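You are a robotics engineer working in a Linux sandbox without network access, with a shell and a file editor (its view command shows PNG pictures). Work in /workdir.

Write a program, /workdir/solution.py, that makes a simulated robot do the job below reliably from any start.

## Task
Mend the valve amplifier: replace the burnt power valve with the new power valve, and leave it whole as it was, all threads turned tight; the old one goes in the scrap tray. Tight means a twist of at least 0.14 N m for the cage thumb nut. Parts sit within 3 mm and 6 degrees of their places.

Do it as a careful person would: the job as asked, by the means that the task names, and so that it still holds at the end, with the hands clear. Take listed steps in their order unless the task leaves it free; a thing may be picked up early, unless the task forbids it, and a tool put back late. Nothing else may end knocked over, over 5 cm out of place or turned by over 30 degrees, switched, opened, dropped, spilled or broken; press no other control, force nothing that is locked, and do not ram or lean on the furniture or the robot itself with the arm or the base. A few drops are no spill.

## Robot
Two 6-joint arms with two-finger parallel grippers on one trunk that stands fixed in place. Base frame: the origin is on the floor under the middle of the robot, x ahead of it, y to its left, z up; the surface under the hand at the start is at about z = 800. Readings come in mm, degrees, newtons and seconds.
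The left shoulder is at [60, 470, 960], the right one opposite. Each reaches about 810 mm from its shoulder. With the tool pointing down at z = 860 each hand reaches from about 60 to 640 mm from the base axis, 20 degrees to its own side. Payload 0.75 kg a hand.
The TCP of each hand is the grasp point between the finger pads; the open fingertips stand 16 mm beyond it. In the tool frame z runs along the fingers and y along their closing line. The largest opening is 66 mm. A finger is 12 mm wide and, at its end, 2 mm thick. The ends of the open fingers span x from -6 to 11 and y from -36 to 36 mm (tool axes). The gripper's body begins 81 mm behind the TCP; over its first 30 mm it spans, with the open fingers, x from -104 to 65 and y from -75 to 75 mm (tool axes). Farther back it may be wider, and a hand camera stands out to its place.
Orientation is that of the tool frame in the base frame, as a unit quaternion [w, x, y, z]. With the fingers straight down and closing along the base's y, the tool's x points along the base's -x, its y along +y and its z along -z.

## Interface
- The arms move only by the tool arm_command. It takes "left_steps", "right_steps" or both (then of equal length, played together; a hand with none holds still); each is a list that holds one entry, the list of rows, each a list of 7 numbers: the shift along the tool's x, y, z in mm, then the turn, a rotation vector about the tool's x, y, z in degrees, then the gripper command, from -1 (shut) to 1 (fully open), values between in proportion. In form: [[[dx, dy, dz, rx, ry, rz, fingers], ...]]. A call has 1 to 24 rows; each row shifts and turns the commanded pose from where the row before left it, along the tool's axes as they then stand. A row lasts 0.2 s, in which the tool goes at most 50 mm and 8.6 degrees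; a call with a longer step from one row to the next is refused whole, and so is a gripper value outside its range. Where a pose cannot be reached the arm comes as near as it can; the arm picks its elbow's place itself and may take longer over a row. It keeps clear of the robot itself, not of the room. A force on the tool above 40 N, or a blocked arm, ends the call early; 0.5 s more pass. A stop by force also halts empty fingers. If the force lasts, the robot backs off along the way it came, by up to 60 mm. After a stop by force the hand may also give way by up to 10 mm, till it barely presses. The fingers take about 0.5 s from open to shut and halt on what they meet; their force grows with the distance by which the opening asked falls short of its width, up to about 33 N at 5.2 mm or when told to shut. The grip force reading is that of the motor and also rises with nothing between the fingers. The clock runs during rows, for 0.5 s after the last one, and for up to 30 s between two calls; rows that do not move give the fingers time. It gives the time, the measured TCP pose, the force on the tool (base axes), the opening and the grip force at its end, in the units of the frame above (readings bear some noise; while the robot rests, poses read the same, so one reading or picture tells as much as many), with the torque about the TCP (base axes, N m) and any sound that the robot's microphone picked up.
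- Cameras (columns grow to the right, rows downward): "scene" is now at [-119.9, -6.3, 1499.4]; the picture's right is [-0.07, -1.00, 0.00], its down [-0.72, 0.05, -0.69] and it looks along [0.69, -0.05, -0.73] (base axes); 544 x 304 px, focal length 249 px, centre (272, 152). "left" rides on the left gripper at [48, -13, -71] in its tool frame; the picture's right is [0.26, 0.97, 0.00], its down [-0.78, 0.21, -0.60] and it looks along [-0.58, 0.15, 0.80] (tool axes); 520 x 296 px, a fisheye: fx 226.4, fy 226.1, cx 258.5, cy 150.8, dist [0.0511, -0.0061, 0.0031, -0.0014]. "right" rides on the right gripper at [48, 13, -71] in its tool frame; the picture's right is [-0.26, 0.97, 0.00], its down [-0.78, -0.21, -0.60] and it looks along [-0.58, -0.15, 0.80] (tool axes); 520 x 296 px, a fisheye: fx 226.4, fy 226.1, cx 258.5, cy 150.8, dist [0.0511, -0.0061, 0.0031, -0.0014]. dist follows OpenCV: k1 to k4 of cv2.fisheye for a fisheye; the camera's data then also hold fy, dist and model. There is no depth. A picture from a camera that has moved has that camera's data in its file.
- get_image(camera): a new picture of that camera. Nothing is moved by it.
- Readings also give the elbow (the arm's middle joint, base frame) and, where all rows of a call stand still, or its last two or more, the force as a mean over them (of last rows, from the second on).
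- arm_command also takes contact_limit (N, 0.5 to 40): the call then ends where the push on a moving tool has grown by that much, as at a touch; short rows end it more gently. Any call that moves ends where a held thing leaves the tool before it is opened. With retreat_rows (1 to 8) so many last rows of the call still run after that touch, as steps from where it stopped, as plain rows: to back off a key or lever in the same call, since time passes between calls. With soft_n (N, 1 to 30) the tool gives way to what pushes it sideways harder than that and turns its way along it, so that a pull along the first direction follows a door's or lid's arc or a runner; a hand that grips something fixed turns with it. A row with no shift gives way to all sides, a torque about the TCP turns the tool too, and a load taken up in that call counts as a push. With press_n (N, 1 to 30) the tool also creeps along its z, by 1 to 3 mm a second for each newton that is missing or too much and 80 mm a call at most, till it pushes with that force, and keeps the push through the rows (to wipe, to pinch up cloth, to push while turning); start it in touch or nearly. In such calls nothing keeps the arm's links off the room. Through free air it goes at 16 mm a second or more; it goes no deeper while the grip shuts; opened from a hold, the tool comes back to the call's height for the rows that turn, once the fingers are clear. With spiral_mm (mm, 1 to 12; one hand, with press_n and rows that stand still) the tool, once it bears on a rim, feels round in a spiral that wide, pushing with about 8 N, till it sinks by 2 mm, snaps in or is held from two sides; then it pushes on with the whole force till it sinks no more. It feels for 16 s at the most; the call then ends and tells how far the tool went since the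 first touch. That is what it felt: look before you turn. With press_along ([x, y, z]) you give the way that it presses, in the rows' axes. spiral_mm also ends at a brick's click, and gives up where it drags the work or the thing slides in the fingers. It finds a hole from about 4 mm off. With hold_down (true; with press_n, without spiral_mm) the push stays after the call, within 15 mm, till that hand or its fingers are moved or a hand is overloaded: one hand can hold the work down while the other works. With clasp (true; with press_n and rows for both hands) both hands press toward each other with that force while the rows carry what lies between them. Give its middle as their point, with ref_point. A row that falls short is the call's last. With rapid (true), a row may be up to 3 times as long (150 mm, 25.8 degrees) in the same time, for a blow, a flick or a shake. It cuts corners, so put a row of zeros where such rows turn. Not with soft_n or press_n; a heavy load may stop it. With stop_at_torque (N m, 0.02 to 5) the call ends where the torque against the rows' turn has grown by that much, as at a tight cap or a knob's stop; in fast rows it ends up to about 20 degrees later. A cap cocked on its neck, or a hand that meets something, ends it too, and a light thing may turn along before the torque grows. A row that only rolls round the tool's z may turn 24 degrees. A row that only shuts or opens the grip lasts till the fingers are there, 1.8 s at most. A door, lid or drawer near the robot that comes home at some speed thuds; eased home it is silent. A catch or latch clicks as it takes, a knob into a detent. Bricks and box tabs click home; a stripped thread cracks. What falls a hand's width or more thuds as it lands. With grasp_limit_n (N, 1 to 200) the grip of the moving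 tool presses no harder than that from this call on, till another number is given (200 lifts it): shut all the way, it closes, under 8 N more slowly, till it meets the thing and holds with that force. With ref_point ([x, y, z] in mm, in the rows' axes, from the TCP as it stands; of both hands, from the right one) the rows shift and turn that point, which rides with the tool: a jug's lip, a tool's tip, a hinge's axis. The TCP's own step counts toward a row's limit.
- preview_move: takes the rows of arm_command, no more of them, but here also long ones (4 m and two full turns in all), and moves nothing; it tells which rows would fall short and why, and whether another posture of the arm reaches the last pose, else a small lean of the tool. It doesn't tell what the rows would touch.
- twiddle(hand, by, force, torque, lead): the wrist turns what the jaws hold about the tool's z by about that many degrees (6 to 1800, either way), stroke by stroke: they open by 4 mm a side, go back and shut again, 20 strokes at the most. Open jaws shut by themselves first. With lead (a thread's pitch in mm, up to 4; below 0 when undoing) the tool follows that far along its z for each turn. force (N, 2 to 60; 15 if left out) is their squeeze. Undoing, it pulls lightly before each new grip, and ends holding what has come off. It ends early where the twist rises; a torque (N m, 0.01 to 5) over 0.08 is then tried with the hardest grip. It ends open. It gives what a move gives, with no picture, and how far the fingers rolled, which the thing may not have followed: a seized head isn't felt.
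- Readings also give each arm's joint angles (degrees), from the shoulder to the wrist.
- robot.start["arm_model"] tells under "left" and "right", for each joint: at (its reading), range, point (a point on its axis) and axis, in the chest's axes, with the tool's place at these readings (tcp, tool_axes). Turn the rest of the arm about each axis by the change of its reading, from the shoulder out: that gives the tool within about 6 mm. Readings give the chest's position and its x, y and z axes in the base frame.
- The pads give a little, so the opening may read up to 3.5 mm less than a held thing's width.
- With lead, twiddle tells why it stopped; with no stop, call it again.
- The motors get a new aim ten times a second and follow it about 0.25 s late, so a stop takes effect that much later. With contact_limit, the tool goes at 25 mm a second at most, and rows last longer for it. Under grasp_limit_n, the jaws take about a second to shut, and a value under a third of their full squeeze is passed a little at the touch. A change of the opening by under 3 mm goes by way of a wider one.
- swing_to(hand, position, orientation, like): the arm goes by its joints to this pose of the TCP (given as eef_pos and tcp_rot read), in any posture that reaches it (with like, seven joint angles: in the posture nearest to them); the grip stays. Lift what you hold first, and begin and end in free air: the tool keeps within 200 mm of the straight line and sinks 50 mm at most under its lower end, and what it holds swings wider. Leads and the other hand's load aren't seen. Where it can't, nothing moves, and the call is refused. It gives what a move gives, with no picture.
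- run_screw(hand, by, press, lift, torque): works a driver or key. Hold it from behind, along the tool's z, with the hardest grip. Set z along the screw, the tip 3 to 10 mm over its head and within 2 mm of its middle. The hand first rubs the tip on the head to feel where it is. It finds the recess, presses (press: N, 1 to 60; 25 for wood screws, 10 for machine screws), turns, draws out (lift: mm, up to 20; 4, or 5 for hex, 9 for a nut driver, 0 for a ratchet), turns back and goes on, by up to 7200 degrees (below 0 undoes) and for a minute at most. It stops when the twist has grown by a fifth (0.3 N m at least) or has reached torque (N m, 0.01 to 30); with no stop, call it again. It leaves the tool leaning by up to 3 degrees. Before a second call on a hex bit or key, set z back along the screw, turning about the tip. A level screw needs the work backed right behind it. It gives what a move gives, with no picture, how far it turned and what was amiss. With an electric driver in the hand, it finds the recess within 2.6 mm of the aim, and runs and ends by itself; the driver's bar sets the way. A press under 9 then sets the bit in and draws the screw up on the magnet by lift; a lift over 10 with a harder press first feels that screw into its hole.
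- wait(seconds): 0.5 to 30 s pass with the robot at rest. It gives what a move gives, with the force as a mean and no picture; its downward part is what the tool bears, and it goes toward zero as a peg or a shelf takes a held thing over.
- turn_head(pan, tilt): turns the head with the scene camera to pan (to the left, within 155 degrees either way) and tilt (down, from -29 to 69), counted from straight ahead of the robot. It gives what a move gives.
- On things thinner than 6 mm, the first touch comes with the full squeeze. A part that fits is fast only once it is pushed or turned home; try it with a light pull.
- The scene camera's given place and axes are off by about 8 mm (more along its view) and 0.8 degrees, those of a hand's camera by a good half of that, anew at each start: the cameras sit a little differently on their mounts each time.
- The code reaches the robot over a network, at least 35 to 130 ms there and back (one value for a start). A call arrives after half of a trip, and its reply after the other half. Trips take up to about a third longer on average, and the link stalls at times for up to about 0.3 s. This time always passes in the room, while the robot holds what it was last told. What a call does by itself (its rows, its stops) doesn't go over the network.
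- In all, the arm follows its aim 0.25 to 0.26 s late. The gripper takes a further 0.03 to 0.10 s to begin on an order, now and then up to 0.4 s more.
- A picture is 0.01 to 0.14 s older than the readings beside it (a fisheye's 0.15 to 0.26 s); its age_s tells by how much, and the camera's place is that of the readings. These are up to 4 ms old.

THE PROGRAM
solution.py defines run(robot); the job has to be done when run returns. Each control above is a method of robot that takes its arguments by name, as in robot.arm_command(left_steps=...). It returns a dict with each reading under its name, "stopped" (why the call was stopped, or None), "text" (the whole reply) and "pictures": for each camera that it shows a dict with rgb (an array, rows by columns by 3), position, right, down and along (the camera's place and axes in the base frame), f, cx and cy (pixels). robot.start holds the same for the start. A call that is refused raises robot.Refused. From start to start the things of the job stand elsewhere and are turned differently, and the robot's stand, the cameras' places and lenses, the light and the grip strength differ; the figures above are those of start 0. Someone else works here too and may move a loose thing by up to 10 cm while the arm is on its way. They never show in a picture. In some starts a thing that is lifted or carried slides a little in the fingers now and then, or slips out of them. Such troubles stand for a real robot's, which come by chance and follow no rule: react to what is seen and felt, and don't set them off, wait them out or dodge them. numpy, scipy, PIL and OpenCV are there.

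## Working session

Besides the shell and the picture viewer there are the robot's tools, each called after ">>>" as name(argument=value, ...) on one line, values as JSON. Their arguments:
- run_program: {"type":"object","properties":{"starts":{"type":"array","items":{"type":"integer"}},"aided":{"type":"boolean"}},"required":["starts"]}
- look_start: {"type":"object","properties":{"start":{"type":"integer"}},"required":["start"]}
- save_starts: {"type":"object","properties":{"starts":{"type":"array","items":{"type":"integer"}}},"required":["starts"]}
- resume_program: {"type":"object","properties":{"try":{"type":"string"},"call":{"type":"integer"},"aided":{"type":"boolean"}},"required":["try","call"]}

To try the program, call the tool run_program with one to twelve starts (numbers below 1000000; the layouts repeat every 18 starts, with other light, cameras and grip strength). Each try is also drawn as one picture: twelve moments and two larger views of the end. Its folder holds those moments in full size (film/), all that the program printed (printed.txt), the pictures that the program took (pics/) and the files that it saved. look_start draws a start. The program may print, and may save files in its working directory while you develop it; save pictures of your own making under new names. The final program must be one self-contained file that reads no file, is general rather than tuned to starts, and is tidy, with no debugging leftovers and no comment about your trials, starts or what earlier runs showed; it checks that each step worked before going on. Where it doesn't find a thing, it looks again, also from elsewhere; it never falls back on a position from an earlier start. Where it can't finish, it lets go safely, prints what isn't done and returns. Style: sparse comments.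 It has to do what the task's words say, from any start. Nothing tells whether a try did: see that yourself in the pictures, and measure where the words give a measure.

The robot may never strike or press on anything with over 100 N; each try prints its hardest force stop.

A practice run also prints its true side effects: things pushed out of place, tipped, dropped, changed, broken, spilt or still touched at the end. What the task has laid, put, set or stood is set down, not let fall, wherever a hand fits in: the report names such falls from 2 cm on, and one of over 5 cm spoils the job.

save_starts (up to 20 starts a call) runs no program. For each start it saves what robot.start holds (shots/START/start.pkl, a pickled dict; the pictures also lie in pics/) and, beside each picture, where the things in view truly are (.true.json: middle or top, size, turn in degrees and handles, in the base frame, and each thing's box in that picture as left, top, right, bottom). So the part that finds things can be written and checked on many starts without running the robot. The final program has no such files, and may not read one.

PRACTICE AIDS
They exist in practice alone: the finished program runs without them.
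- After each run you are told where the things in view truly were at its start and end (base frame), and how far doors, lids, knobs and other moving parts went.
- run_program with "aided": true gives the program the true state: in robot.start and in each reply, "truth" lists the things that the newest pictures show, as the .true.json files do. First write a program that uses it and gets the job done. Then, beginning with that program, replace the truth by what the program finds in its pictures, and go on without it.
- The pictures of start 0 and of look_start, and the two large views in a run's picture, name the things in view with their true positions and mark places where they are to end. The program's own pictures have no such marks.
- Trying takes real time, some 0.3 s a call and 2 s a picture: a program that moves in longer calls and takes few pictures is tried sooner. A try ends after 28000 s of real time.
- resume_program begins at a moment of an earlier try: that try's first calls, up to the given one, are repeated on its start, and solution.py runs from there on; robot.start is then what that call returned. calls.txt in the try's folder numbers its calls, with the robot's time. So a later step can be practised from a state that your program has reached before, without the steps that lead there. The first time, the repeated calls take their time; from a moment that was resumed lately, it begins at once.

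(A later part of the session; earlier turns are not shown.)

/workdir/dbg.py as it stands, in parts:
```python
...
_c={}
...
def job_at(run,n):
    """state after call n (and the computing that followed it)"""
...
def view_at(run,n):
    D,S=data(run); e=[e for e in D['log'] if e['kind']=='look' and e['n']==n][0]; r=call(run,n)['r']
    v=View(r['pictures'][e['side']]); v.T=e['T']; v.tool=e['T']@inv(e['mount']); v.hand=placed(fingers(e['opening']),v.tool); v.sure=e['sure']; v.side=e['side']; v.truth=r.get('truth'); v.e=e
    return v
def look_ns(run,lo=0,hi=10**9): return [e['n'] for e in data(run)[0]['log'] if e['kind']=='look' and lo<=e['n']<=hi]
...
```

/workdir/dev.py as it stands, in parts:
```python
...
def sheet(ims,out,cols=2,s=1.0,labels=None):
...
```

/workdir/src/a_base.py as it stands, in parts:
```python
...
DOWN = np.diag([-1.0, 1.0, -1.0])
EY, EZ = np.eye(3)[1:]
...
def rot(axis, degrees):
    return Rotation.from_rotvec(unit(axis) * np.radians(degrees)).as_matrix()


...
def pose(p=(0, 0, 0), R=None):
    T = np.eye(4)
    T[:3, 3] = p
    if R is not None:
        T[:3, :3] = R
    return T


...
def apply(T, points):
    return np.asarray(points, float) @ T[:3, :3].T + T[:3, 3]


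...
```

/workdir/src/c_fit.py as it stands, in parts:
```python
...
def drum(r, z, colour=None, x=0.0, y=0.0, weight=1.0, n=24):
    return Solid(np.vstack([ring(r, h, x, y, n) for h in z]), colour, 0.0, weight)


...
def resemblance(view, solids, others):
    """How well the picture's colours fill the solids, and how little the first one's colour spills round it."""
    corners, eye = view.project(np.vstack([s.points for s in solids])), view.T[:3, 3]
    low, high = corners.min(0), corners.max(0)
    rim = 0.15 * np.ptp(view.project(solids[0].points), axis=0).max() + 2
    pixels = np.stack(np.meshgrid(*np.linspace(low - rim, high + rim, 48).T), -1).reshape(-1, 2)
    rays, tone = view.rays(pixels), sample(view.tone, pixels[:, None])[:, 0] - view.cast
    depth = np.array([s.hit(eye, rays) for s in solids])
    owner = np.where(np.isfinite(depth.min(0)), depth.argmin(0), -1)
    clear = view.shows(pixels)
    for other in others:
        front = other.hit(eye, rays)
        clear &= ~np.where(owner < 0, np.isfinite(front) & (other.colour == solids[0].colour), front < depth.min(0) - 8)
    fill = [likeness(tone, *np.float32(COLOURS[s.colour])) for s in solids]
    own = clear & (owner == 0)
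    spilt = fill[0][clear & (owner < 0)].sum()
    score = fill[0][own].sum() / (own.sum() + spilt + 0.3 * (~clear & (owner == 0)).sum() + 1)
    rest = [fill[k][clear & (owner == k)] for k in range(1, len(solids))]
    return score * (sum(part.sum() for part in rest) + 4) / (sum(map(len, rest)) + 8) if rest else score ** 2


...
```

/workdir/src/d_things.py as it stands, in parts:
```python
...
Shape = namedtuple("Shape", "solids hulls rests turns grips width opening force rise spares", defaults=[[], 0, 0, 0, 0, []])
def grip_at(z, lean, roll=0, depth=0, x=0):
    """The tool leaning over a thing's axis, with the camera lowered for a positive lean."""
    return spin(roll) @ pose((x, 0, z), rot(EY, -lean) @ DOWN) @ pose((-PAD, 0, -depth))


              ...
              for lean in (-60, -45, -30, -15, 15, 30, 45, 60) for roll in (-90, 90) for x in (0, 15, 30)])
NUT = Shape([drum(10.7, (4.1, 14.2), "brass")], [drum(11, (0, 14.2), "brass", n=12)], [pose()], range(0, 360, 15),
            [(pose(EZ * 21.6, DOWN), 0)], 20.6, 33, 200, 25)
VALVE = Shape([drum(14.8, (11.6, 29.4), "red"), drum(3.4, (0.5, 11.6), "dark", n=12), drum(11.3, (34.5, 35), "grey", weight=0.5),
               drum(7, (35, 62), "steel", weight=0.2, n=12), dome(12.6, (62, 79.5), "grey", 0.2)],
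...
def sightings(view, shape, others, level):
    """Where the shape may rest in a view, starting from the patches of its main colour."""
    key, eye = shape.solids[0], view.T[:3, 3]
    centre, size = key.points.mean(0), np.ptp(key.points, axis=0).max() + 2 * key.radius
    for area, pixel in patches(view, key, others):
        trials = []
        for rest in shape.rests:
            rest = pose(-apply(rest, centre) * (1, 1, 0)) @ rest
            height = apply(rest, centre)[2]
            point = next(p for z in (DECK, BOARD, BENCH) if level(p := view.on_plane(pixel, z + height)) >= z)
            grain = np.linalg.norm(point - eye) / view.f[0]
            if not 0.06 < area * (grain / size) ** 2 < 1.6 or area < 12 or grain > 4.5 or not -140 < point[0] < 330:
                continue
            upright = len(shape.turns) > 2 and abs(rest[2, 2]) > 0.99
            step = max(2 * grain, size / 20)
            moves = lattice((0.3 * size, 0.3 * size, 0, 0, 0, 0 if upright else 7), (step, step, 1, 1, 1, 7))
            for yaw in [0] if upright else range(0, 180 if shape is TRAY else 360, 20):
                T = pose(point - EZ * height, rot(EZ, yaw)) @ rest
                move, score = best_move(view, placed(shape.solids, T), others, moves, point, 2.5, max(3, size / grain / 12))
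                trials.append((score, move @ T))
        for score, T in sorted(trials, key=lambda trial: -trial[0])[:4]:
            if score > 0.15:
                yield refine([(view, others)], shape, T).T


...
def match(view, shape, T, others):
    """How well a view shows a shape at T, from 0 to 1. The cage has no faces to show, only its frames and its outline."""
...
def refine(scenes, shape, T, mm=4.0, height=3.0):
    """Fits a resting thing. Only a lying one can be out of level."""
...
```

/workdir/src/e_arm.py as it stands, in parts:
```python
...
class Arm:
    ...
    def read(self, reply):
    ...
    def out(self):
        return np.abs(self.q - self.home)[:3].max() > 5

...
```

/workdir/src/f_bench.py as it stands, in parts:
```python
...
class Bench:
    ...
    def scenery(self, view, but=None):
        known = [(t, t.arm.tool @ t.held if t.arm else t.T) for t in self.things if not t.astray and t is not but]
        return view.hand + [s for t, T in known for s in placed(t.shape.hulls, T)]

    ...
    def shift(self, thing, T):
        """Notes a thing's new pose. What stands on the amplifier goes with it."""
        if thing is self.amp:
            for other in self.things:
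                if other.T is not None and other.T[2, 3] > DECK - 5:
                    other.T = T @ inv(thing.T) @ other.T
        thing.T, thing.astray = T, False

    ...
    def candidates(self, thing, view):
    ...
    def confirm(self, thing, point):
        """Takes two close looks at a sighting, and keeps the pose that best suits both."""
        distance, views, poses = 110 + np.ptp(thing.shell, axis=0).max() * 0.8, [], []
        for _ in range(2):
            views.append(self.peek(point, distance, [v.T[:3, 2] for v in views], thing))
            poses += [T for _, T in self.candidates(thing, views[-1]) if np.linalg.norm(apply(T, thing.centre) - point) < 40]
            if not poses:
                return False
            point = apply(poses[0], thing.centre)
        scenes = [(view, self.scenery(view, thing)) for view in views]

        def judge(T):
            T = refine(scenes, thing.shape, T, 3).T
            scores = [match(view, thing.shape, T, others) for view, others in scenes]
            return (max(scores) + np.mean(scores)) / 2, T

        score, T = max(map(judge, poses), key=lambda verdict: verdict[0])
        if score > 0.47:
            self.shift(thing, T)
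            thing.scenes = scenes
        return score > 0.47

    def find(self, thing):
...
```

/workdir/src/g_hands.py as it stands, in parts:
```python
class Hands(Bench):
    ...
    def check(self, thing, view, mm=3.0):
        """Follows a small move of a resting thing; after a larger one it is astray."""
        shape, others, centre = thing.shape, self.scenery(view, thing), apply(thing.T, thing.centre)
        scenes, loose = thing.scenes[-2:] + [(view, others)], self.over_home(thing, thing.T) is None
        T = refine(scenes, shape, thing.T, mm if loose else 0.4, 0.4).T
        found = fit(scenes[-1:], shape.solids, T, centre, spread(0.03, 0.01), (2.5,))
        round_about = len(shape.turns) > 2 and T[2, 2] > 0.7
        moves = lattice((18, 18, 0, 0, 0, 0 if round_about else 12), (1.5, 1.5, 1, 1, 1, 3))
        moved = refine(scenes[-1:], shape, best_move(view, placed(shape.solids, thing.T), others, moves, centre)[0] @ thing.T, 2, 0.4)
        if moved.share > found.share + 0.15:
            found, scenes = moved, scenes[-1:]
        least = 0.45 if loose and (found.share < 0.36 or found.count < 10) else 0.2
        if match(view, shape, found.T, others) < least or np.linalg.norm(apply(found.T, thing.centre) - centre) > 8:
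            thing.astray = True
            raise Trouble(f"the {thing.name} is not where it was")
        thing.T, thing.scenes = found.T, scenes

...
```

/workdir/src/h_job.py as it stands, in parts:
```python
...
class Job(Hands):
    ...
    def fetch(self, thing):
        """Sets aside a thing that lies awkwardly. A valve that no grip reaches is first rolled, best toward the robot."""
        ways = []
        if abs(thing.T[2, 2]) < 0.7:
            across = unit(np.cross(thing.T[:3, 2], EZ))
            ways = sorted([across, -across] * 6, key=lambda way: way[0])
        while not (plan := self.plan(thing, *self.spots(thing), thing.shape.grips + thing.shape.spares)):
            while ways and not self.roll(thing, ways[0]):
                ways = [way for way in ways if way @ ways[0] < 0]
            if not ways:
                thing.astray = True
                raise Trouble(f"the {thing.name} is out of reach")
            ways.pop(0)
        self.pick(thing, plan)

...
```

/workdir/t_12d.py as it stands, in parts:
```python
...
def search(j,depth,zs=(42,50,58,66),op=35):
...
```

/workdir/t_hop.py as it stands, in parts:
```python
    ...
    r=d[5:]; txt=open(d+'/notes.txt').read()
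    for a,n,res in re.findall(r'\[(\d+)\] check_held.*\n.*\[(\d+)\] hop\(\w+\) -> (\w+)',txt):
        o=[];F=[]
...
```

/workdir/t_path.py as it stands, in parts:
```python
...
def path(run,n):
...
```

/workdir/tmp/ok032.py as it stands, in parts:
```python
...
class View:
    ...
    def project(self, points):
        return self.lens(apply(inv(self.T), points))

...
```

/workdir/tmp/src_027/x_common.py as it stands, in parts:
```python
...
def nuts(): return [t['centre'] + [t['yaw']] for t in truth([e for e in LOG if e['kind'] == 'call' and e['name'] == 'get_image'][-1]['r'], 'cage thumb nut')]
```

```bash
cd /workdir; cat dbg.py; ls runs/052*; grep -v ' look ' runs/052*/notes.txt | sed 's/  */ /g' | cut -c1-170 | head -40
```

```text
from dev import *
import sys
exec(src('a_base','b_cam','c_fit','d_things','e_arm','f_bench','g_hands','h_job'))
EX=np.eye(3)[0]; G=globals(); SH=dict(AMPLIFIER=AMPLIFIER, CAGE=CAGE, NUT=NUT, VALVE=VALVE, BURNT=BURNT, TRAY=TRAY)
_c={}
def data(run):
    if run not in _c: _c[run]=load(run),pickle.load(open(f'/workdir/runs/{run}/state.pkl','rb'))
    return _c[run]
def job_at(run,n):
    """state after call n (and the computing that followed it)"""
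    D,S=data(run); s=pickle.loads(S[n])
    class R:
        start=D['start']; Refused=KeyError
    j=Job(R)
    for a in j.arms:
        vars(a).update(s[a.side])
    for t,d in zip(j.things,s['things']):
        shape=SH.get(d['shape'],t.shape); d.pop('centre',0); vars(t).update(d); t.shape=shape; t.arm=d['arm'] and j.arms[SIDES.index(d['arm'])]
    j.old=s['job']['old'] and j.things[s['job']['old']]; vars(j).update(s['job']['rest'])
    return j
def call(run,n): return [e for e in data(run)[0]['log'] if e['kind']=='call' and e['n']==n][0]
def view_at(run,n):
    D,S=data(run); e=[e for e in D['log'] if e['kind']=='look' and e['n']==n][0]; r=call(run,n)['r']
    v=View(r['pictures'][e['side']]); v.T=e['T']; v.tool=e['T']@inv(e['mount']); v.hand=placed(fingers(e['opening']),v.tool); v.sure=e['sure']; v.side=e['side']; v.truth=r.get('truth'); v.e=e
    return v
def look_ns(run,lo=0,hi=10**9): return [e['n'] for e in data(run)[0]['log'] if e['kind']=='look' and lo<=e['n']<=hi]
def tr(r,name):
    t=r['truth'] if isinstance(r,dict) and 'truth' in r else r; t=t['things'] if isinstance(t,dict) else t
    return [x for x in t if x['name']==name and 'centre' in x]
def draw(run,n,who=None,s=2,box=None,amp=False):
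    j=job_at(run,n); v=view_at(run,n)
    who=dict(amp=1,cage=2,tray=3,new=4,n0=5,n1=6,old=7,good=8)[who]; t=j.things[who]
    T=t.T if t.T is not None else v.tool@t.held
    return overlay(G,v,placed(t.shape.solids,T),j.scenery(v,j.things[who])+(placed(FITTINGS,T) if who==1 else []),s,box=box)
def ents(run,lo,hi):
    for e in data(run)[0]['log']:
        if e['kind']=='call' and lo<=e['n']<=hi: yield e
calls.txt
film
film.png
log.pkl
notes.txt
pics
printed.txt
solution.py
state.pkl
== [400] t=0 step 10 screw a thumb nut on tight
 [400] plan(thumb nut amplifier) -> (right T[ 0. 0. 21.6]/[ 0. 180. 0.] T[ 35.81 -88.42 852.7 ]/[ 0. 0. 90.5] 1.00) T=T[ 35.81 -88.42 852.7 ]/[ 0. 0. 90.5]
 [405] check(thumb nut ) -> None T=T[ 35.62 -88.42 852.7 ]/[ 0. 0. 90.4] fit 26 0.9 slid 0.93 [0.05 0. ] m 0.79
 [410] check(thumb nut 1.50) -> None T=T[ 35.68 -88.78 852.7 ]/[ 0. 0. 90.5] fit 39 1.0 slid 1.0 [0.16 0. ] m 0.79
 [418] close(thumb nut right) -> None held=T[-0.22 0. 19.67]/[ -0.2 -179.9 -0. ] F [-0.5 -1. 0.2] o 20.4
 [420] check_held(thumb nut) -> held=T[-0.26 -0.03 19.63]/[ -0.2 -179.9 -0. ] F [-1.1 -1.4 -1.3] o 20.4 fit 29 0.81 slid 0.81 [0.57 0.38]
DROP at T[ 11.81 -87.66 871.2 ]/[ 0.1 -0. 90. ]
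 [432] put !! Trouble('injected')
 [434] recover() -> None
== [434] t=970 step 10 screw a thumb nut on tight
 [441] confirm(thumb nut) -> True T=T[ 23.51 -89.08 852.7 ]/[-0. 0. 0.]
 [441] find(thumb nut) -> None T=T[ 23.51 -89.08 852.7 ]/[-0. 0. 0.]
 [441] plan(thumb nut amplifier) -> (right T[ 0. 0. 21.6]/[ 0. 180. 0.] T[ 23.51 -89.08 852.7 ]/[-0. 0. 90.] 1.00) T=T[ 23.51 -89.08 852.7 ]/[-0. 0. 0.]
 [444] check(thumb nut ) -> None T=T[ 26.34 -90.37 852.7 ]/[ 0. 0. 90.] fit 6 0.19 slid 0.35 [2.7 0. ] m 0.45
 [448] check(thumb nut 1.50) -> None T=T[ 26.49 -90.17 852.7 ]/[ 0. 0. 90.1] fit 14 0.37 slid 0.42 [0.73 0. ] m 0.45
 [454] close !! Trouble('the fingers did not get a proper hold of the thumb nut')
 [456] recover() -> None
== [456] t=1006 step 10 screw a thumb nut on tight
 [456] plan(thumb nut amplifier) -> (right T[ 0. 0. 21.6]/[ 0. 180. 0.] T[ 26.49 -90.17 852.7 ]/[ 0. 0. 120.1] 1.00) T=T[ 26.49 -90.17 852.7 ]/[ 0. 0. 90.1]
 [458] check(thumb nut ) -> None T=T[ 30.04 -88.91 852.7 ]/[ 0. 0. 120.1] fit 5 0.19 slid 0.42 [3.53 0. ] m 0.43
 [461] check !! Trouble('the thumb nut is not where it was') m 0.38 [np.float64(0.29), np.float64(0.32)]
 [463] recover() -> None
== [463] t=1018 step 10 screw a thumb nut on tight
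 [470] confirm(thumb nut) -> True T=T[ 30.34 -89.2 852.7 ]/[ 0. -0. 0.]
 [470] find(thumb nut) -> None T=T[ 30.34 -89.2 852.7 ]/[ 0. -0. 0.]
 [470] plan(thumb nut amplifier) -> (right T[ 0. 0. 21.6]/[ 0. 180. 0.] T[ 30.34 -89.2 852.7 ]/[ 0. 0. -90.] 1.00) T=T[ 30.34 -89.2 852.7 ]/[ 0. -0. 0.]
 [474] check !! Trouble('the thumb nut is not where it was') m 0.32 [np.float64(0.3), np.float64(0.4)]
 [476] recover() -> None
== [476] t=1044 step 10 screw a thumb nut on tight
 [487] confirm(thumb nut) -> True T=T[ 29.99 -88.67 852.7 ]/[-0. -0. 0.]
 [487] find(thumb nut) -> None T=T[ 29.99 -88.67 852.7 ]/[-0. -0. 0.]
 [487] plan(thumb nut amplifier) -> (right T[ 0. 0. 21.6]/[ 0. 180. 0.] T[ 29.99 -88.67 852.7 ]/[ -0. -0. -90.] 1.00) T=T[ 29.99 -88.67 852.7 ]/[-0. -0. 0.]
 [491] check !! Trouble('the thumb nut is not where it was') m 0.32 [np.float64(0.35), np.float64(0.33)]
 [493] recover() -> None
== [493] t=1084 step 10 screw a thumb nut on tight
 [504] confirm(thumb nut) -> True T=T[ 29.55 -88.88 852.7 ]/[-0. -0. -0.]
 [504] find(thumb nut) -> None T=T[ 29.55 -88.88 852.7 ]/[-0. -0. -0.]
 [504] plan(thumb nut amplifier) -> (right T[ 0. 0. 21.6]/[ 0. 180. 0.] T[ 29.55 -88.88 852.7 ]/[ -0. 0. 120.] 1.00) T=T[ 29.55 -88.88 852.7 ]/[-0. -0. -0.]
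 [507] check(thumb nut ) -> None T=T[ 30.48 -89.69 852.7 ]/[ 0. 0. 120.] fit 6 0.22 slid 0.41 [1.32 0. ] m 0.42
 [510] check !! Trouble('the thumb nut is not where it was') m 0.4 [np.float64(0.26), np.float64(0.32)]
```

```bash
cd /workdir; export OMP_NUM_THREADS=1; grep -n "def sheet" -A14 dev.py; grep -n "def overlay" -A22 dev.py; grep -v ' look ' runs/051*/notes.txt | sed 's/  */ /g' | cut -c1-170 | sed -n 7,24p; python3 - <<'E'
from dbg import *
print(look_ns('052_start1122',434,480)); print(look_ns('051_start1122',425,470))
E
```

```text
8:def sheet(ims,out,cols=2,s=1.0,labels=None):
9-    ims=[cv2.resize(i,None,fx=s,fy=s,interpolation=cv2.INTER_CUBIC) if s!=1 else i.copy() for i in ims]
10-    h,w=max(i.shape[0] for i in ims),max(i.shape[1] for i in ims)
11-    W=np.zeros((h*((len(ims)+cols-1)//cols),w*cols,3),np.uint8)
12-    for k,i in enumerate(ims):
13-        i=np.ascontiguousarray(i if i.ndim==3 else np.dstack([i]*3))
14-        cv2.putText(i,str(labels[k] if labels else k),(3,14),0,0.45,(0,255,255),1)
15-        W[(k//cols)*h:(k//cols)*h+i.shape[0],(k%cols)*w:(k%cols)*w+i.shape[1]]=i
16-    Image.fromarray(W).save('/workdir/tmp/'+out)
17-def grid(im,s,box=None,step=20,gamma=1.0):
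18-    l,t,r,b=box or (0,0,im.shape[1],im.shape[0])
19-    im=(255*(np.asarray(im,float)/255)**gamma).astype(np.uint8)
20-    o=cv2.resize(im[t:b,l:r],None,fx=s,fy=s,interpolation=cv2.INTER_CUBIC)
21-    for x in range(-(-l//step)*step,r,step):
22-        cv2.putText(o,str(x),(int((x-l+.5)*s)-10,o.shape[0]-4),0,0.35,(0,255,255),1)
26:def overlay(g,view,solids,others=[],s=3,span=3,gamma=0.7,box=None):
27-    im=(255*(view.rgb/255)**gamma).astype(np.uint8)
28-    o=cv2.resize(im,None,fx=s,fy=s,interpolation=cv2.INTER_CUBIC)
29-    e=g['visible_edges'](view,solids,others)
30-    if len(e.points):
31-        off,q=g['find_edges'](view,e,span)
32-        for p,a,b in zip(view.project(e.points),off,q):
33-            c=(0,255,0) if b>0.2 and abs(a)<1 else (255,160,0) if b>0.2 else (255,0,255)
34-            cv2.circle(o,(int(((p[0]+.5)*s-.5)*8),int(((p[1]+.5)*s-.5)*8)),8,c,-1,cv2.LINE_AA,3)
35-    if box is not None:
36-        l,t,r,b=[int(x*s) for x in box]; o=o[max(t,0):b,max(l,0):r]
37-    return o
38-def src(*names):
39-    return ''.join(open(f'/workdir/src/{n}.py').read() for n in names)
40-def calls(run): return [e for e in load(run)['log'] if e['kind']=='call']
41-def images(run,lo=0,hi=10**9,cam=None):
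42-    return [(e['n'],e['kw']['camera'],e['r']['pictures'][e['kw']['camera']]) for e in calls(run) if e['name']=='get_image' and lo<=e['n']<=hi and cam in(None,e['kw']['camera'])]
43-def shots(run,ns,cols=3,s=1.0,box=None,gamma=0.8,out='a.png'):
44-    I={n:p['rgb'] for n,c,p in images(run)}
45-    ns=[n for n in ns if n in I]
46-    f=lambda i:(255*(i/255.)**gamma).astype(np.uint8)
47-    sheet([f(I[n] if box is None else I[n][box[1]:box[3],box[0]:box[2]]) for n in ns],out,cols,s,ns)
48-def looks(g,run):
DROP at T[ 4.87 -87.87 873.5 ]/[ 0. -0.1 90. ]
 [425] put !! Trouble('injected')
 [427] recover() -> None
== [427] t=961 step 10 screw a thumb nut on tight
 [434] confirm(thumb nut) -> True T=T[ 33.79 -94.8 852.69]/[-0. 0. 0.]
 [434] find(thumb nut) -> None T=T[ 33.79 -94.8 852.69]/[-0. 0. 0.]
 [434] plan(thumb nut amplifier) -> (right T[ 0. 0. 21.6]/[ 0. 180. 0.] T[ 33.79 -94.8 852.69]/[ 0. 0. 90.] 1.00) T=T[ 33.79 -94.8 852.69]/[-0. 0. 0.]
 [437] check(thumb nut ) -> None T=T[ 34.52 -93.56 852.69]/[ 0. 0. 90.] fit 29 0.85 slid 0.88 [0.17 0. ] m 0.65
 [442] check(thumb nut 1.50) -> None T=T[ 34.49 -93.5 852.68]/[ 0. 0. 90.] fit 33 0.82 slid 0.82 [0.53 0. ] m 0.48
 [449] close(thumb nut right) -> None held=T[-0.05 0. 21.05]/[ -0.1 -179.9 -0. ] F [-1.4 -2.5 0.6] o 20.4
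 [451] check_held(thumb nut) -> held=T[-0.97 -0.1 23.64]/[ 0.1 179.8 0. ] F [-1.1 -0.4 -2.4] o 20.4 fit 19 0.56 slid 0.82 [2.71 0.24]
 [462] hop(right) -> True
 [463] check_held(thumb nut) -> held=T[-0.97 -0.13 23.67]/[ 0.1 179.8 0. ] F [-0.9 -1.6 -1.9] o 20.4 fit 27 0.82 slid 0.82 [0.6 0.28]
 [469] check_held(thumb nut) -> held=T[-0.97 -0.14 23.68]/[ 0.1 179.8 0. ] F [-1.2 -0.6 -1.6] o 20.4 fit 27 0.82 slid 0.82 [0.56 0.07]
 [476] lower(thumb nut 4) -> -2.48 held=T[-0.97 -0.14 23.68]/[ 0.1 179.8 0. ] F [ -6.5 -10.3 1.1] o 20.4
 [477] put(thumb nut amplifier 0.00) -> right T=T[ -0.97 -89.58 861.1 ]/[ 0. 0. 90.5]
 [488] centre_on(thumb nut right 4.40) -> -2.26 T=T[ -0.86 -89.72 854.44]/[ 0. -0. 90.5]
 [498] tighten(right) -> False
[437, 439, 441, 444, 448, 458, 461, 466, 468, 470, 474, 479]
[430, 432, 434, 437, 442, 451, 463, 469]
```

```bash
cd /workdir; export OMP_NUM_THREADS=1; cat > t_tip0.py <<'E'
from dbg import *
ims=[];lab=[]
for run,ns,p in (('052_start1122',[405,437,439,441,444,448],(30,-89,863)),('051_start1122',[430,432,434,437,442,451],(34,-94,858))):
    for n in ns:
        v=view_at(run,n); c=v.project(np.array(p,float)).astype(int); r=int(24*226/np.linalg.norm(np.array(p)-v.T[:3,3]))+2
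        im=np.pad(v.rgb,((80,80),(80,80),(0,0)))[c[1]+80-r:c[1]+80+r,c[0]+80-r:c[0]+80+r].astype(np.uint8)
        ims.append(cv2.resize(im,(300,300),interpolation=cv2.INTER_CUBIC)); lab.append(n)
sheet(ims,'a.png',4,1,lab)
E
python3 t_tip0.py
```

```text
(no output)
```

View /workdir/tmp/a.png

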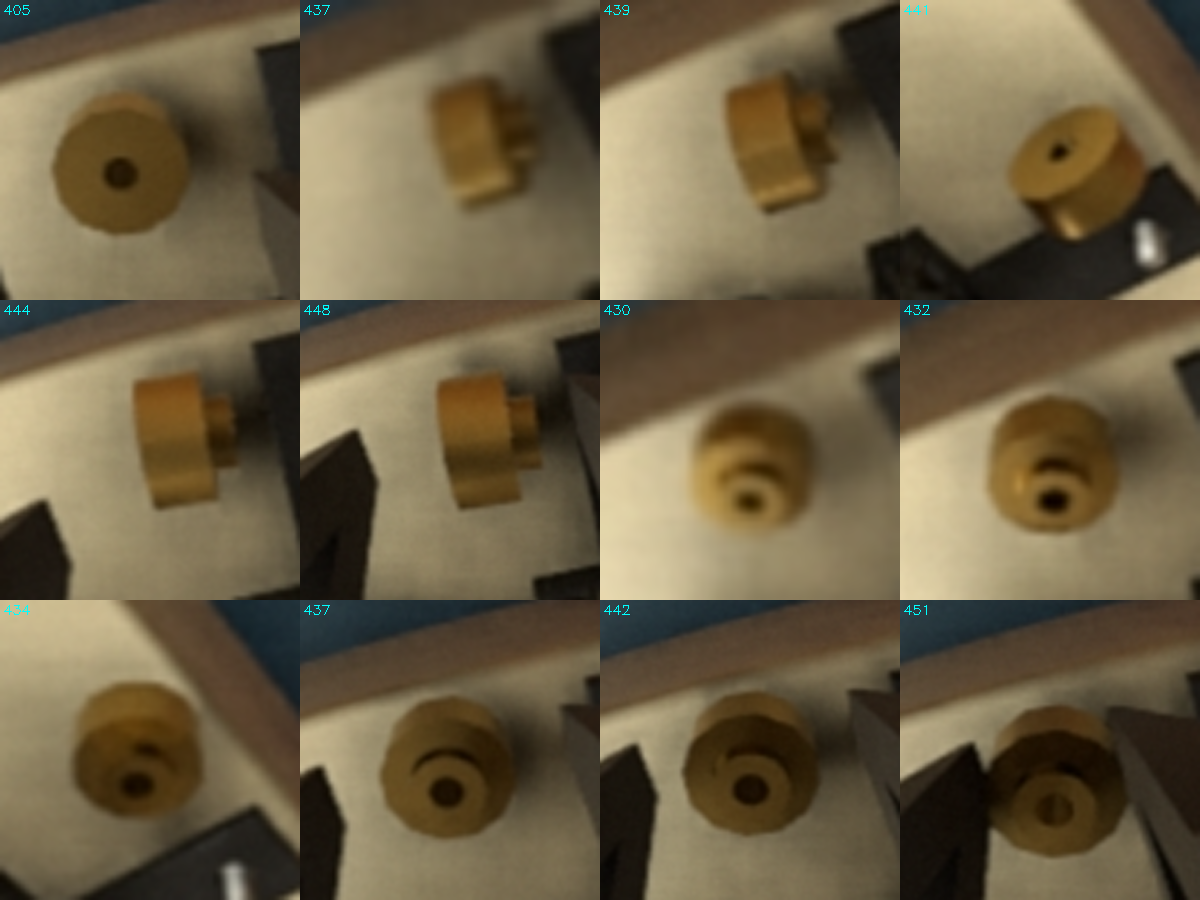

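```bash
cd /workdir; export OMP_NUM_THREADS=1; cat runs/0[2-4]*/printed.txt | sed 's/[0-9.]\+//g' | sort | uniq -c | sort -rn | head -30; mkdir -p old/src_052; cp src/[a-h]_*.py old/src_052/; cat plantest.py | head -50
```

```text
     16 trouble: the burnt valve can't be put there as it is held
     13 trouble: the new valve is out of reach
     13 trouble: the new valve is not where it was
      9 trouble: the cage is out of reach
      9 Trying again, as the right hand touches something
      8 trouble: the burnt valve is not where it was
      6 trouble: there is no free way for the left hand
      6 trouble: the cage is not where it was
      5 trouble: the new valve needs another grip
      5 Trying again, as the new valve has moved
      4 trouble: the new valve has moved
      3 trouble: the left hand was stopped: stopped in row  (left hand): the held thing left the tool; the commanded pose is now the measured one
      3 trouble: the cage needs another grip
      2 trouble: the left hand was stopped: stopped in row  (left hand): the force on the tool passed its limit at  N (the readings are from after the stop) (hand on the robot's body); the commanded pose is now the measured one
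      2 trouble: the left hand was stopped: out of reach
      2 Trying again, as the cage is not where it was
      2 Traceback (most recent call last):
      2 Giving up, as the burnt valve can't be put there as it is held Not done: put the burnt valve in the tray; fit the new valve; put the cage back; screw a thumb nut on tight; screw a thumb nut on tight
      2   File "solutionpy", line , in run
      2 
      1 trouble: the thumb nut is not on its stud
      1 trouble: the thumb nut has slipped from the fingers
      1 trouble: the thumb nut does not get tight
      1 trouble: the scrap tray is not where it was
      1 trouble: the right hand was stopped: stopped in row  (right hand): the force on the tool passed its limit at  N (the readings are from after the stop); the commanded pose is now the measured one
      1 trouble: the new valve has slipped from the fingers
      1 trouble: the burnt valve has slipped from the fingers
      1 trouble: injected
      1 there is no free way for the left hand
      1 new)
from dbg import *
import json,time,sys
from multiprocessing import Pool
AX={8:(-18,103),9:(117,92),12:(81,91)}
def setup(s):
    class R: start=pickle.load(open(f'shots/{s}/start.pkl','rb'))
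    A=[t for c in ('scene','left','right') for t in json.load(open(f'shots/{s}/pics/000_{c}.true.json'))['things']]
    c=np.array([t['centre'] for t in A if t['name']=='valve cage'][0])*(1,1,0)
    j=Job(R)
    for a in j.arms: a.nominal_stand=pose(-c); a.q=a.home
    tv=[t for t in A if t['name']=='power valve' and np.hypot(*(t['centre']-c)[:2])>40][0]
    tt=[t for t in A if t['name']=='scrap tray' and 'top' in t][0]
    j.shift(j.tray,pose(np.array(tt['top'])-c-(0,0,4.7),rot(EZ,tt['yaw'])))
    j.shift(j.new,pose(tv['centre']-c,rot(EZ,tv['yaw'])@rot(EX,tv['tilt']) if s not in AX else rot(EZ,AX[s][0])@rot(EY,AX[s][1]))@pose((0,0,-39.5)))
    if tv['tilt']>45:
        z=j.new.T[:3,2]; y=unit(np.cross(EZ,z)); j.new.T[:3,:3]=np.c_[np.cross(y,z),y,z]
    return j,c
def desc(j,th,base,goals):
    for k,(place,grips) in enumerate((((base,goals),th.shape.grips),(j.spots(th),th.shape.grips+th.shape.spares))):
        if p:=j.plan(th,*place,grips): break
    else: return 'NONE',None
    arm,grip,T,least=p; k=2*k+(least<1)
    c,g=j.best_goal(th,arm,grip,place[0].T,place[1],j.obstacles(th),least,arm.joints(T@grip))
    lean=np.degrees(np.arctan2(-grip[2,0],-grip[2,2]))
    return f'{["","tight ","STAGE ","STAGE tight "][k]}{arm.side[0]}{lean:.0f}@{grip[2,3]:.0f}/{c:.1f}',place[0].T@g
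LY=[g for T in [pose(EZ * 4, rot(EZ, yaw + end)) @ VALVE.rests[1] for yaw in (0, 20, -20) for end in (0, 180)] for g in turned(T)]
def one(s):
    j,c=setup(s); o=[f'{s} {c[:2]}']; t0=time.time()
    for nut,y in zip(j.nuts,STUDS): nut.T=pose((36,y,DECK))
    d,g=desc(j,j.cage,*j.spots(j.cage)); o+=['cage',d,str(g[:2,3])]; j.cage.T=g
    j.old=j.valves[0]; d,g=desc(j,j.old,j.tray,LY); o+=['old',d]; j.old.T=g
    d,g=desc(j,j.new,j.amp,turned(j.old.home)); o+=['new',d]
    if 'STAGE' in d:
        j.new.T=g; o+=[str(g[:3,3]),str(g[:3,2]),desc(j,j.new,j.amp,turned(j.old.home))[0]]
    j.new.T=j.old.home
    o+=['back',desc(j,j.cage,j.amp,[(j.cage.home,0)])[0],'%.0fs'%(time.time()-t0)]
    return ' '.join(o)
if __name__=='__main__': print('\n'.join(Pool(1).map(one,[int(a) for a in sys.argv[1:]] or range(18),1)))
```

```bash
cd /workdir; export OMP_NUM_THREADS=1; nproc; grep -l "does not get tight" runs/*/printed.txt; python3 - <<'E'
import re
def sub(f,a,b):
    s=open(f).read(); assert s.count(a)==1,(f,a,s.count(a)); open(f,'w').write(s.replace(a,b))
sub('src/d_things.py','''NUT = Shape([drum(10.7, (4.1, 14.2), "brass")], [drum(11, (0, 14.2), "brass", n=12)], [pose()], range(0, 360, 15),
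            [(pose(EZ * 21.6, DOWN), 0)], 20.6, 33, 200, 25)
''','''NUT = Shape([drum(10.7, (4.1, 14.2), "brass"), drum(6, (0, 4.1), "brass", n=12)], [drum(11, (0, 14.2), "brass", n=12)],
            [pose(), pose(EZ * 10.5, rot(EY, 90)) @ pose(EZ * -9.1), pose(EZ * 14.2, DOWN)], range(0, 360, 15),
            [(pose(EZ * 21.6, DOWN), 0)], 20.6, 33, 200, 25,
            [(grip_at(9.1, lean, depth=depth), depth / 8) for depth in (11, 16) for lean in range(-165, 181, 15)])
''')
sub('src/c_fit.py','''    own = clear & (owner == 0)
    spilt = fill[0][clear & (owner < 0)].sum()
    score = fill[0][own].sum() / (own.sum() + spilt + 0.3 * (~clear & (owner == 0)).sum() + 1)
    rest = [fill[k][clear & (owner == k)] for k in range(1, len(solids))]
''','''    alike = [k for k, s in enumerate(solids) if s.colour == solids[0].colour]
    own, spilt = np.isin(owner, alike), fill[0][clear & (owner < 0)].sum()
    score = fill[0][own & clear].sum() / ((own & clear).sum() + spilt + 0.3 * (own & ~clear).sum() + 1)
    rest = [fill[k][clear & (owner == k)] for k in range(len(solids)) if k not in alike]
''')
sub('src/d_things.py','''        trials = []
        for rest in shape.rests:
            rest = pose(-apply(rest, centre) * (1, 1, 0)) @ rest
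''','''        for rest in shape.rests:
            rest, trials = pose(-apply(rest, centre) * (1, 1, 0)) @ rest, []
''')
sub('src/d_things.py','''        for score, T in sorted(trials, key=lambda trial: -trial[0])[:4]:
            if score > 0.15:
                yield refine([(view, others)], shape, T).T
''','''            for score, T in sorted(trials, key=lambda trial: -trial[0])[:4]:
                if score > 0.15:
                    yield refine([(view, others)], shape, T).T
''')
sub('src/g_hands.py','round_about = len(shape.turns) > 2 and T[2, 2] > 0.7','round_about = len(shape.turns) > 2 and abs(T[2, 2]) > 0.7')
sub('src/h_job.py','        if abs(thing.T[2, 2]) < 0.7:\n','        if thing.shape is not NUT and abs(thing.T[2, 2]) < 0.7:\n')
E
cat > t_tip1.py <<'E'
from dbg import *
import glob,re
def judge_all(run,n,k):
    j=job_at(run,n-1); ns=look_ns(run,0,n)[-2:]; views=[view_at(run,m) for m in ns]
    thing=j.nuts[k]; poses=[]
    for v in views: poses+=[T for _,T in j.candidates(thing,v)]
    scenes=[(v,j.scenery(v,thing)) for v in views]; out={}
    for T in poses:
        f=refine(scenes,thing.shape,T,3); T=f.T; sc=[match(v,thing.shape,T,o) for v,o in scenes]; s=(max(sc)+np.mean(sc))/2
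        key='up' if T[2,2]>.7 else 'inv' if T[2,2]<-.7 else 'side%d'%(np.sign(T[0,2]))
        if s>out.get(key,(0,))[0]: out[key]=(s,f.share,apply(T,EZ*9.1),T[:3,2])
    print(run,n,ns,' | '.join('%s %.2f sh %.2f %s%s'%(a,b[0],b[1],b[2].round(1),b[3].round(2) if 'side' in a else '') for a,b in sorted(out.items(),key=lambda x:-x[1][0])))
for d in sorted(glob.glob('runs/0[2-5]*')):
    run=d[5:]
    if run<'027' or not os.path.exists(d+'/state.pkl'): continue
    L=[l for l in open(d+'/notes.txt') if 'confirm(thumb nut) -> True' in l][:4]
    for l in L:
        n=int(re.search(r'\[(\d+)\]',l)[1])
        try:
            j=job_at(run,n-1); k=[i for i,t in enumerate(j.nuts) if t.astray][0]; judge_all(run,n,k)
        except Exception as e: print(run,n,'ERR',repr(e))
    _c.clear() if '_c' in globals() else None
E
time python3 t_tip1.py
```

```text
1
runs/043_start243/printed.txt
runs/051_start1122/printed.txtTraceback (most recent call last):
  File "/workdir/t_tip1.py", line 15, in <module>
    if run<'027' or not os.path.exists(d+'/state.pkl'): continue
                        ^^
NameError: name 'os' is not defined. Did you forget to import 'os'?

real	0m0.378s
user	0m0.310s
sys	0m0.050s
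```

```bash
cd /workdir; export OMP_NUM_THREADS=1; sed -i 's/^import glob,re/import glob,re,os,dbg/; s/^    _c.clear().*/    dbg._c.clear()/' t_tip1.py; time python3 t_tip1.py
```

```text
043_start243 396 [394, 396] up 0.84 sh 0.96 [ 29.1 -88.1 861.8] | side-1 0.81 sh 0.63 [ 28.8 -89.1 862.8][-0.32 -0.94  0.09] | side1 0.79 sh 0.59 [ 29.1 -88.9 862.8][ 0.29  0.96 -0.02] | inv 0.70 sh 0.37 [ 29.8 -85.5 857.8]
043_start243 662 [660, 662] up 0.81 sh 0.96 [-17.1 -83.8 866. ] | side-1 0.78 sh 0.73 [-17.2 -84.1 865.8][-0.55 -0.83  0.09] | side1 0.75 sh 0.75 [-17.3 -84.3 866.2][ 0.52  0.85 -0.03] | inv 0.52 sh 0.38 [-12.  -76.  857.8]
045_start603 535 [533, 535] up 0.78 sh 0.94 [ 32.2  88.6 861.8] | inv 0.72 sh 0.38 [ 33.2  86.1 857.8] | side1 0.72 sh 0.61 [ 31.9  89.8 862.5][ 0.32 -0.95 -0.  ] | side-1 0.66 sh 0.48 [ 33.5  89.  862.3][-0.86 -0.5  -0.03]
051_start1122 434 [432, 434] inv 0.79 sh 0.85 [ 35.3 -91.9 857.8] | side1 0.68 sh 0.51 [ 34.6 -93.2 859.7][ 0.45  0.89 -0.02] | side-1 0.67 sh 0.59 [ 36.8 -93.  859.8][-0.83  0.56  0.01] | up 0.65 sh 0.56 [ 33.8 -94.8 861.8]
052_start1122 441 [439, 441] side1 0.84 sh 0.89 [ 25.1 -90.  863.4][ 1.   -0.05  0.01] | side-1 0.77 sh 0.82 [ 25.1 -90.2 863.5][-1.    0.08  0.  ] | up 0.67 sh 0.35 [ 23.5 -89.1 861.8] | inv 0.62 sh 0.30 [ 20.5 -87.8 857.8]
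052_start1122 470 [468, 470] side1 0.77 sh 0.79 [ 29.9 -89.7 860.9][ 1.   -0.01  0.02] | side-1 0.72 sh 0.52 [ 28.6 -89.2 860.5][-0.99 -0.17  0.01] | inv 0.63 sh 0.35 [ 27.2 -87.6 857.8] | up 0.60 sh 0.35 [ 30.3 -89.2 861.8]
052_start1122 487 [485, 487] side1 0.79 sh 0.83 [ 29.6 -89.  863.3][1.   0.   0.02] | side-1 0.71 sh 0.74 [ 28.7 -89.5 864.2][-1.   -0.1   0.02] | up 0.66 sh 0.50 [ 30.  -88.7 861.8] | inv 0.61 sh 0.30 [ 32.3 -85.7 857.8]
052_start1122 504 [502, 504] side1 0.78 sh 0.81 [ 29.4 -89.4 863.6][1.   0.04 0.01] | side-1 0.68 sh 0.71 [ 29.1 -89.8 864.4][-1.   -0.01 -0.02] | up 0.62 sh 0.48 [ 29.6 -88.9 861.8] | inv 0.57 sh 0.25 [ 32.4 -85.7 857.8]
real	0m36.391s
user	0m35.987s
sys	0m0.368s
```

```bash
cd /workdir; export OMP_NUM_THREADS=1; python3 - <<'E'
def sub(f,a,b):
    s=open(f).read(); assert s.count(a)==1,(f,a,s.count(a)); open(f,'w').write(s.replace(a,b))
sub('src/f_bench.py','''        scenes = [(view, self.scenery(view, thing)) for view in views]

        def judge(T):
            T = refine(scenes, thing.shape, T, 3).T
            scores = [match(view, thing.shape, T, others) for view, others in scenes]
            return (max(scores) + np.mean(scores)) / 2, T

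        score, T = max(map(judge, poses), key=lambda verdict: verdict[0])
        if score > 0.47:
            self.shift(thing, T)
            thing.scenes = scenes
        return score > 0.47
''','''        scenes, verdicts = [(view, self.scenery(view, thing)) for view in views], []
        for found in (refine(scenes, thing.shape, T, 3) for T in poses):
            scores = [match(view, thing.shape, found.T, others) for view, others in scenes]
            if (score := (max(scores) + np.mean(scores)) / 2) > 0.47:
                verdicts.append((score + found.share / 3, found.T))
        if verdicts:
            self.shift(thing, max(verdicts, key=lambda verdict: verdict[0])[1])
            thing.scenes = scenes
        return bool(verdicts)
''')
E
cat > t_tip2.py <<'E'
from dbg import *
import glob,re,os,dbg
def judge_all(run,n,name):
    j=job_at(run,n-1); ns=look_ns(run,0,n)[-2:]; views=[view_at(run,m) for m in ns]
    k=[i for i,t in enumerate(j.things) if t.astray and t.name==name][0]; thing=j.things[k]; poses=[]
    T0=job_at(run,n).things[k].T
    for v in views: poses+=[T for _,T in j.candidates(thing,v) if np.linalg.norm(apply(T,thing.centre)-apply(T0,thing.centre))<40]
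    scenes=[(v,j.scenery(v,thing)) for v in views]; out=[]
    for T in poses:
        f=refine(scenes,thing.shape,T,3); T=f.T; sc=[match(v,thing.shape,T,o) for v,o in scenes]; s=(max(sc)+np.mean(sc))/2
        if s>0.47: out.append((s,f.share,T))
    if not out: return print(run,n,name,'NONE')
    a=max(out,key=lambda o:o[0]); b=max(out,key=lambda o:o[0]+o[1]/3)
    d=lambda T:(np.linalg.norm(apply(T,thing.centre)-apply(T0,thing.centre)),np.degrees(np.arccos(min(1,T[:3,2]@T0[:3,2]))))
    if d(b[2])[0]>1 or d(b[2])[1]>2: print(run,n,name,len(poses),'old %.2f %.2f (%.1f mm %.1f deg) new %.2f %.2f (%.1f mm %.1f deg)'%(*a[:2],*d(a[2]),*b[:2],*d(b[2])),flush=True)
    return 1
c=0
for d in sorted(glob.glob('runs/04[59]*')):
    run=d[5:]
    for l in [l for l in open(d+'/notes.txt') if re.search(r'confirm\(.*-> True',l) and 'tray' not in l]:
        n=int(re.search(r'\[(\d+)\]',l)[1]); name=re.search(r'confirm\((.*?)\)',l)[1]
        try: c+=judge_all(run,n,name) or 0
        except Exception as e: print(run,n,'ERR',repr(e))
    dbg._c.clear()
print(c)
E
time python3 t_tip2.py
```

```text
045_start552 70 new valve 6 old 0.49 0.56 (0.0 mm 0.0 deg) new 0.49 0.59 (1.2 mm 1.4 deg)
38
real	2m24.385s
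user	2m20.274s
sys	0m1.926s
```

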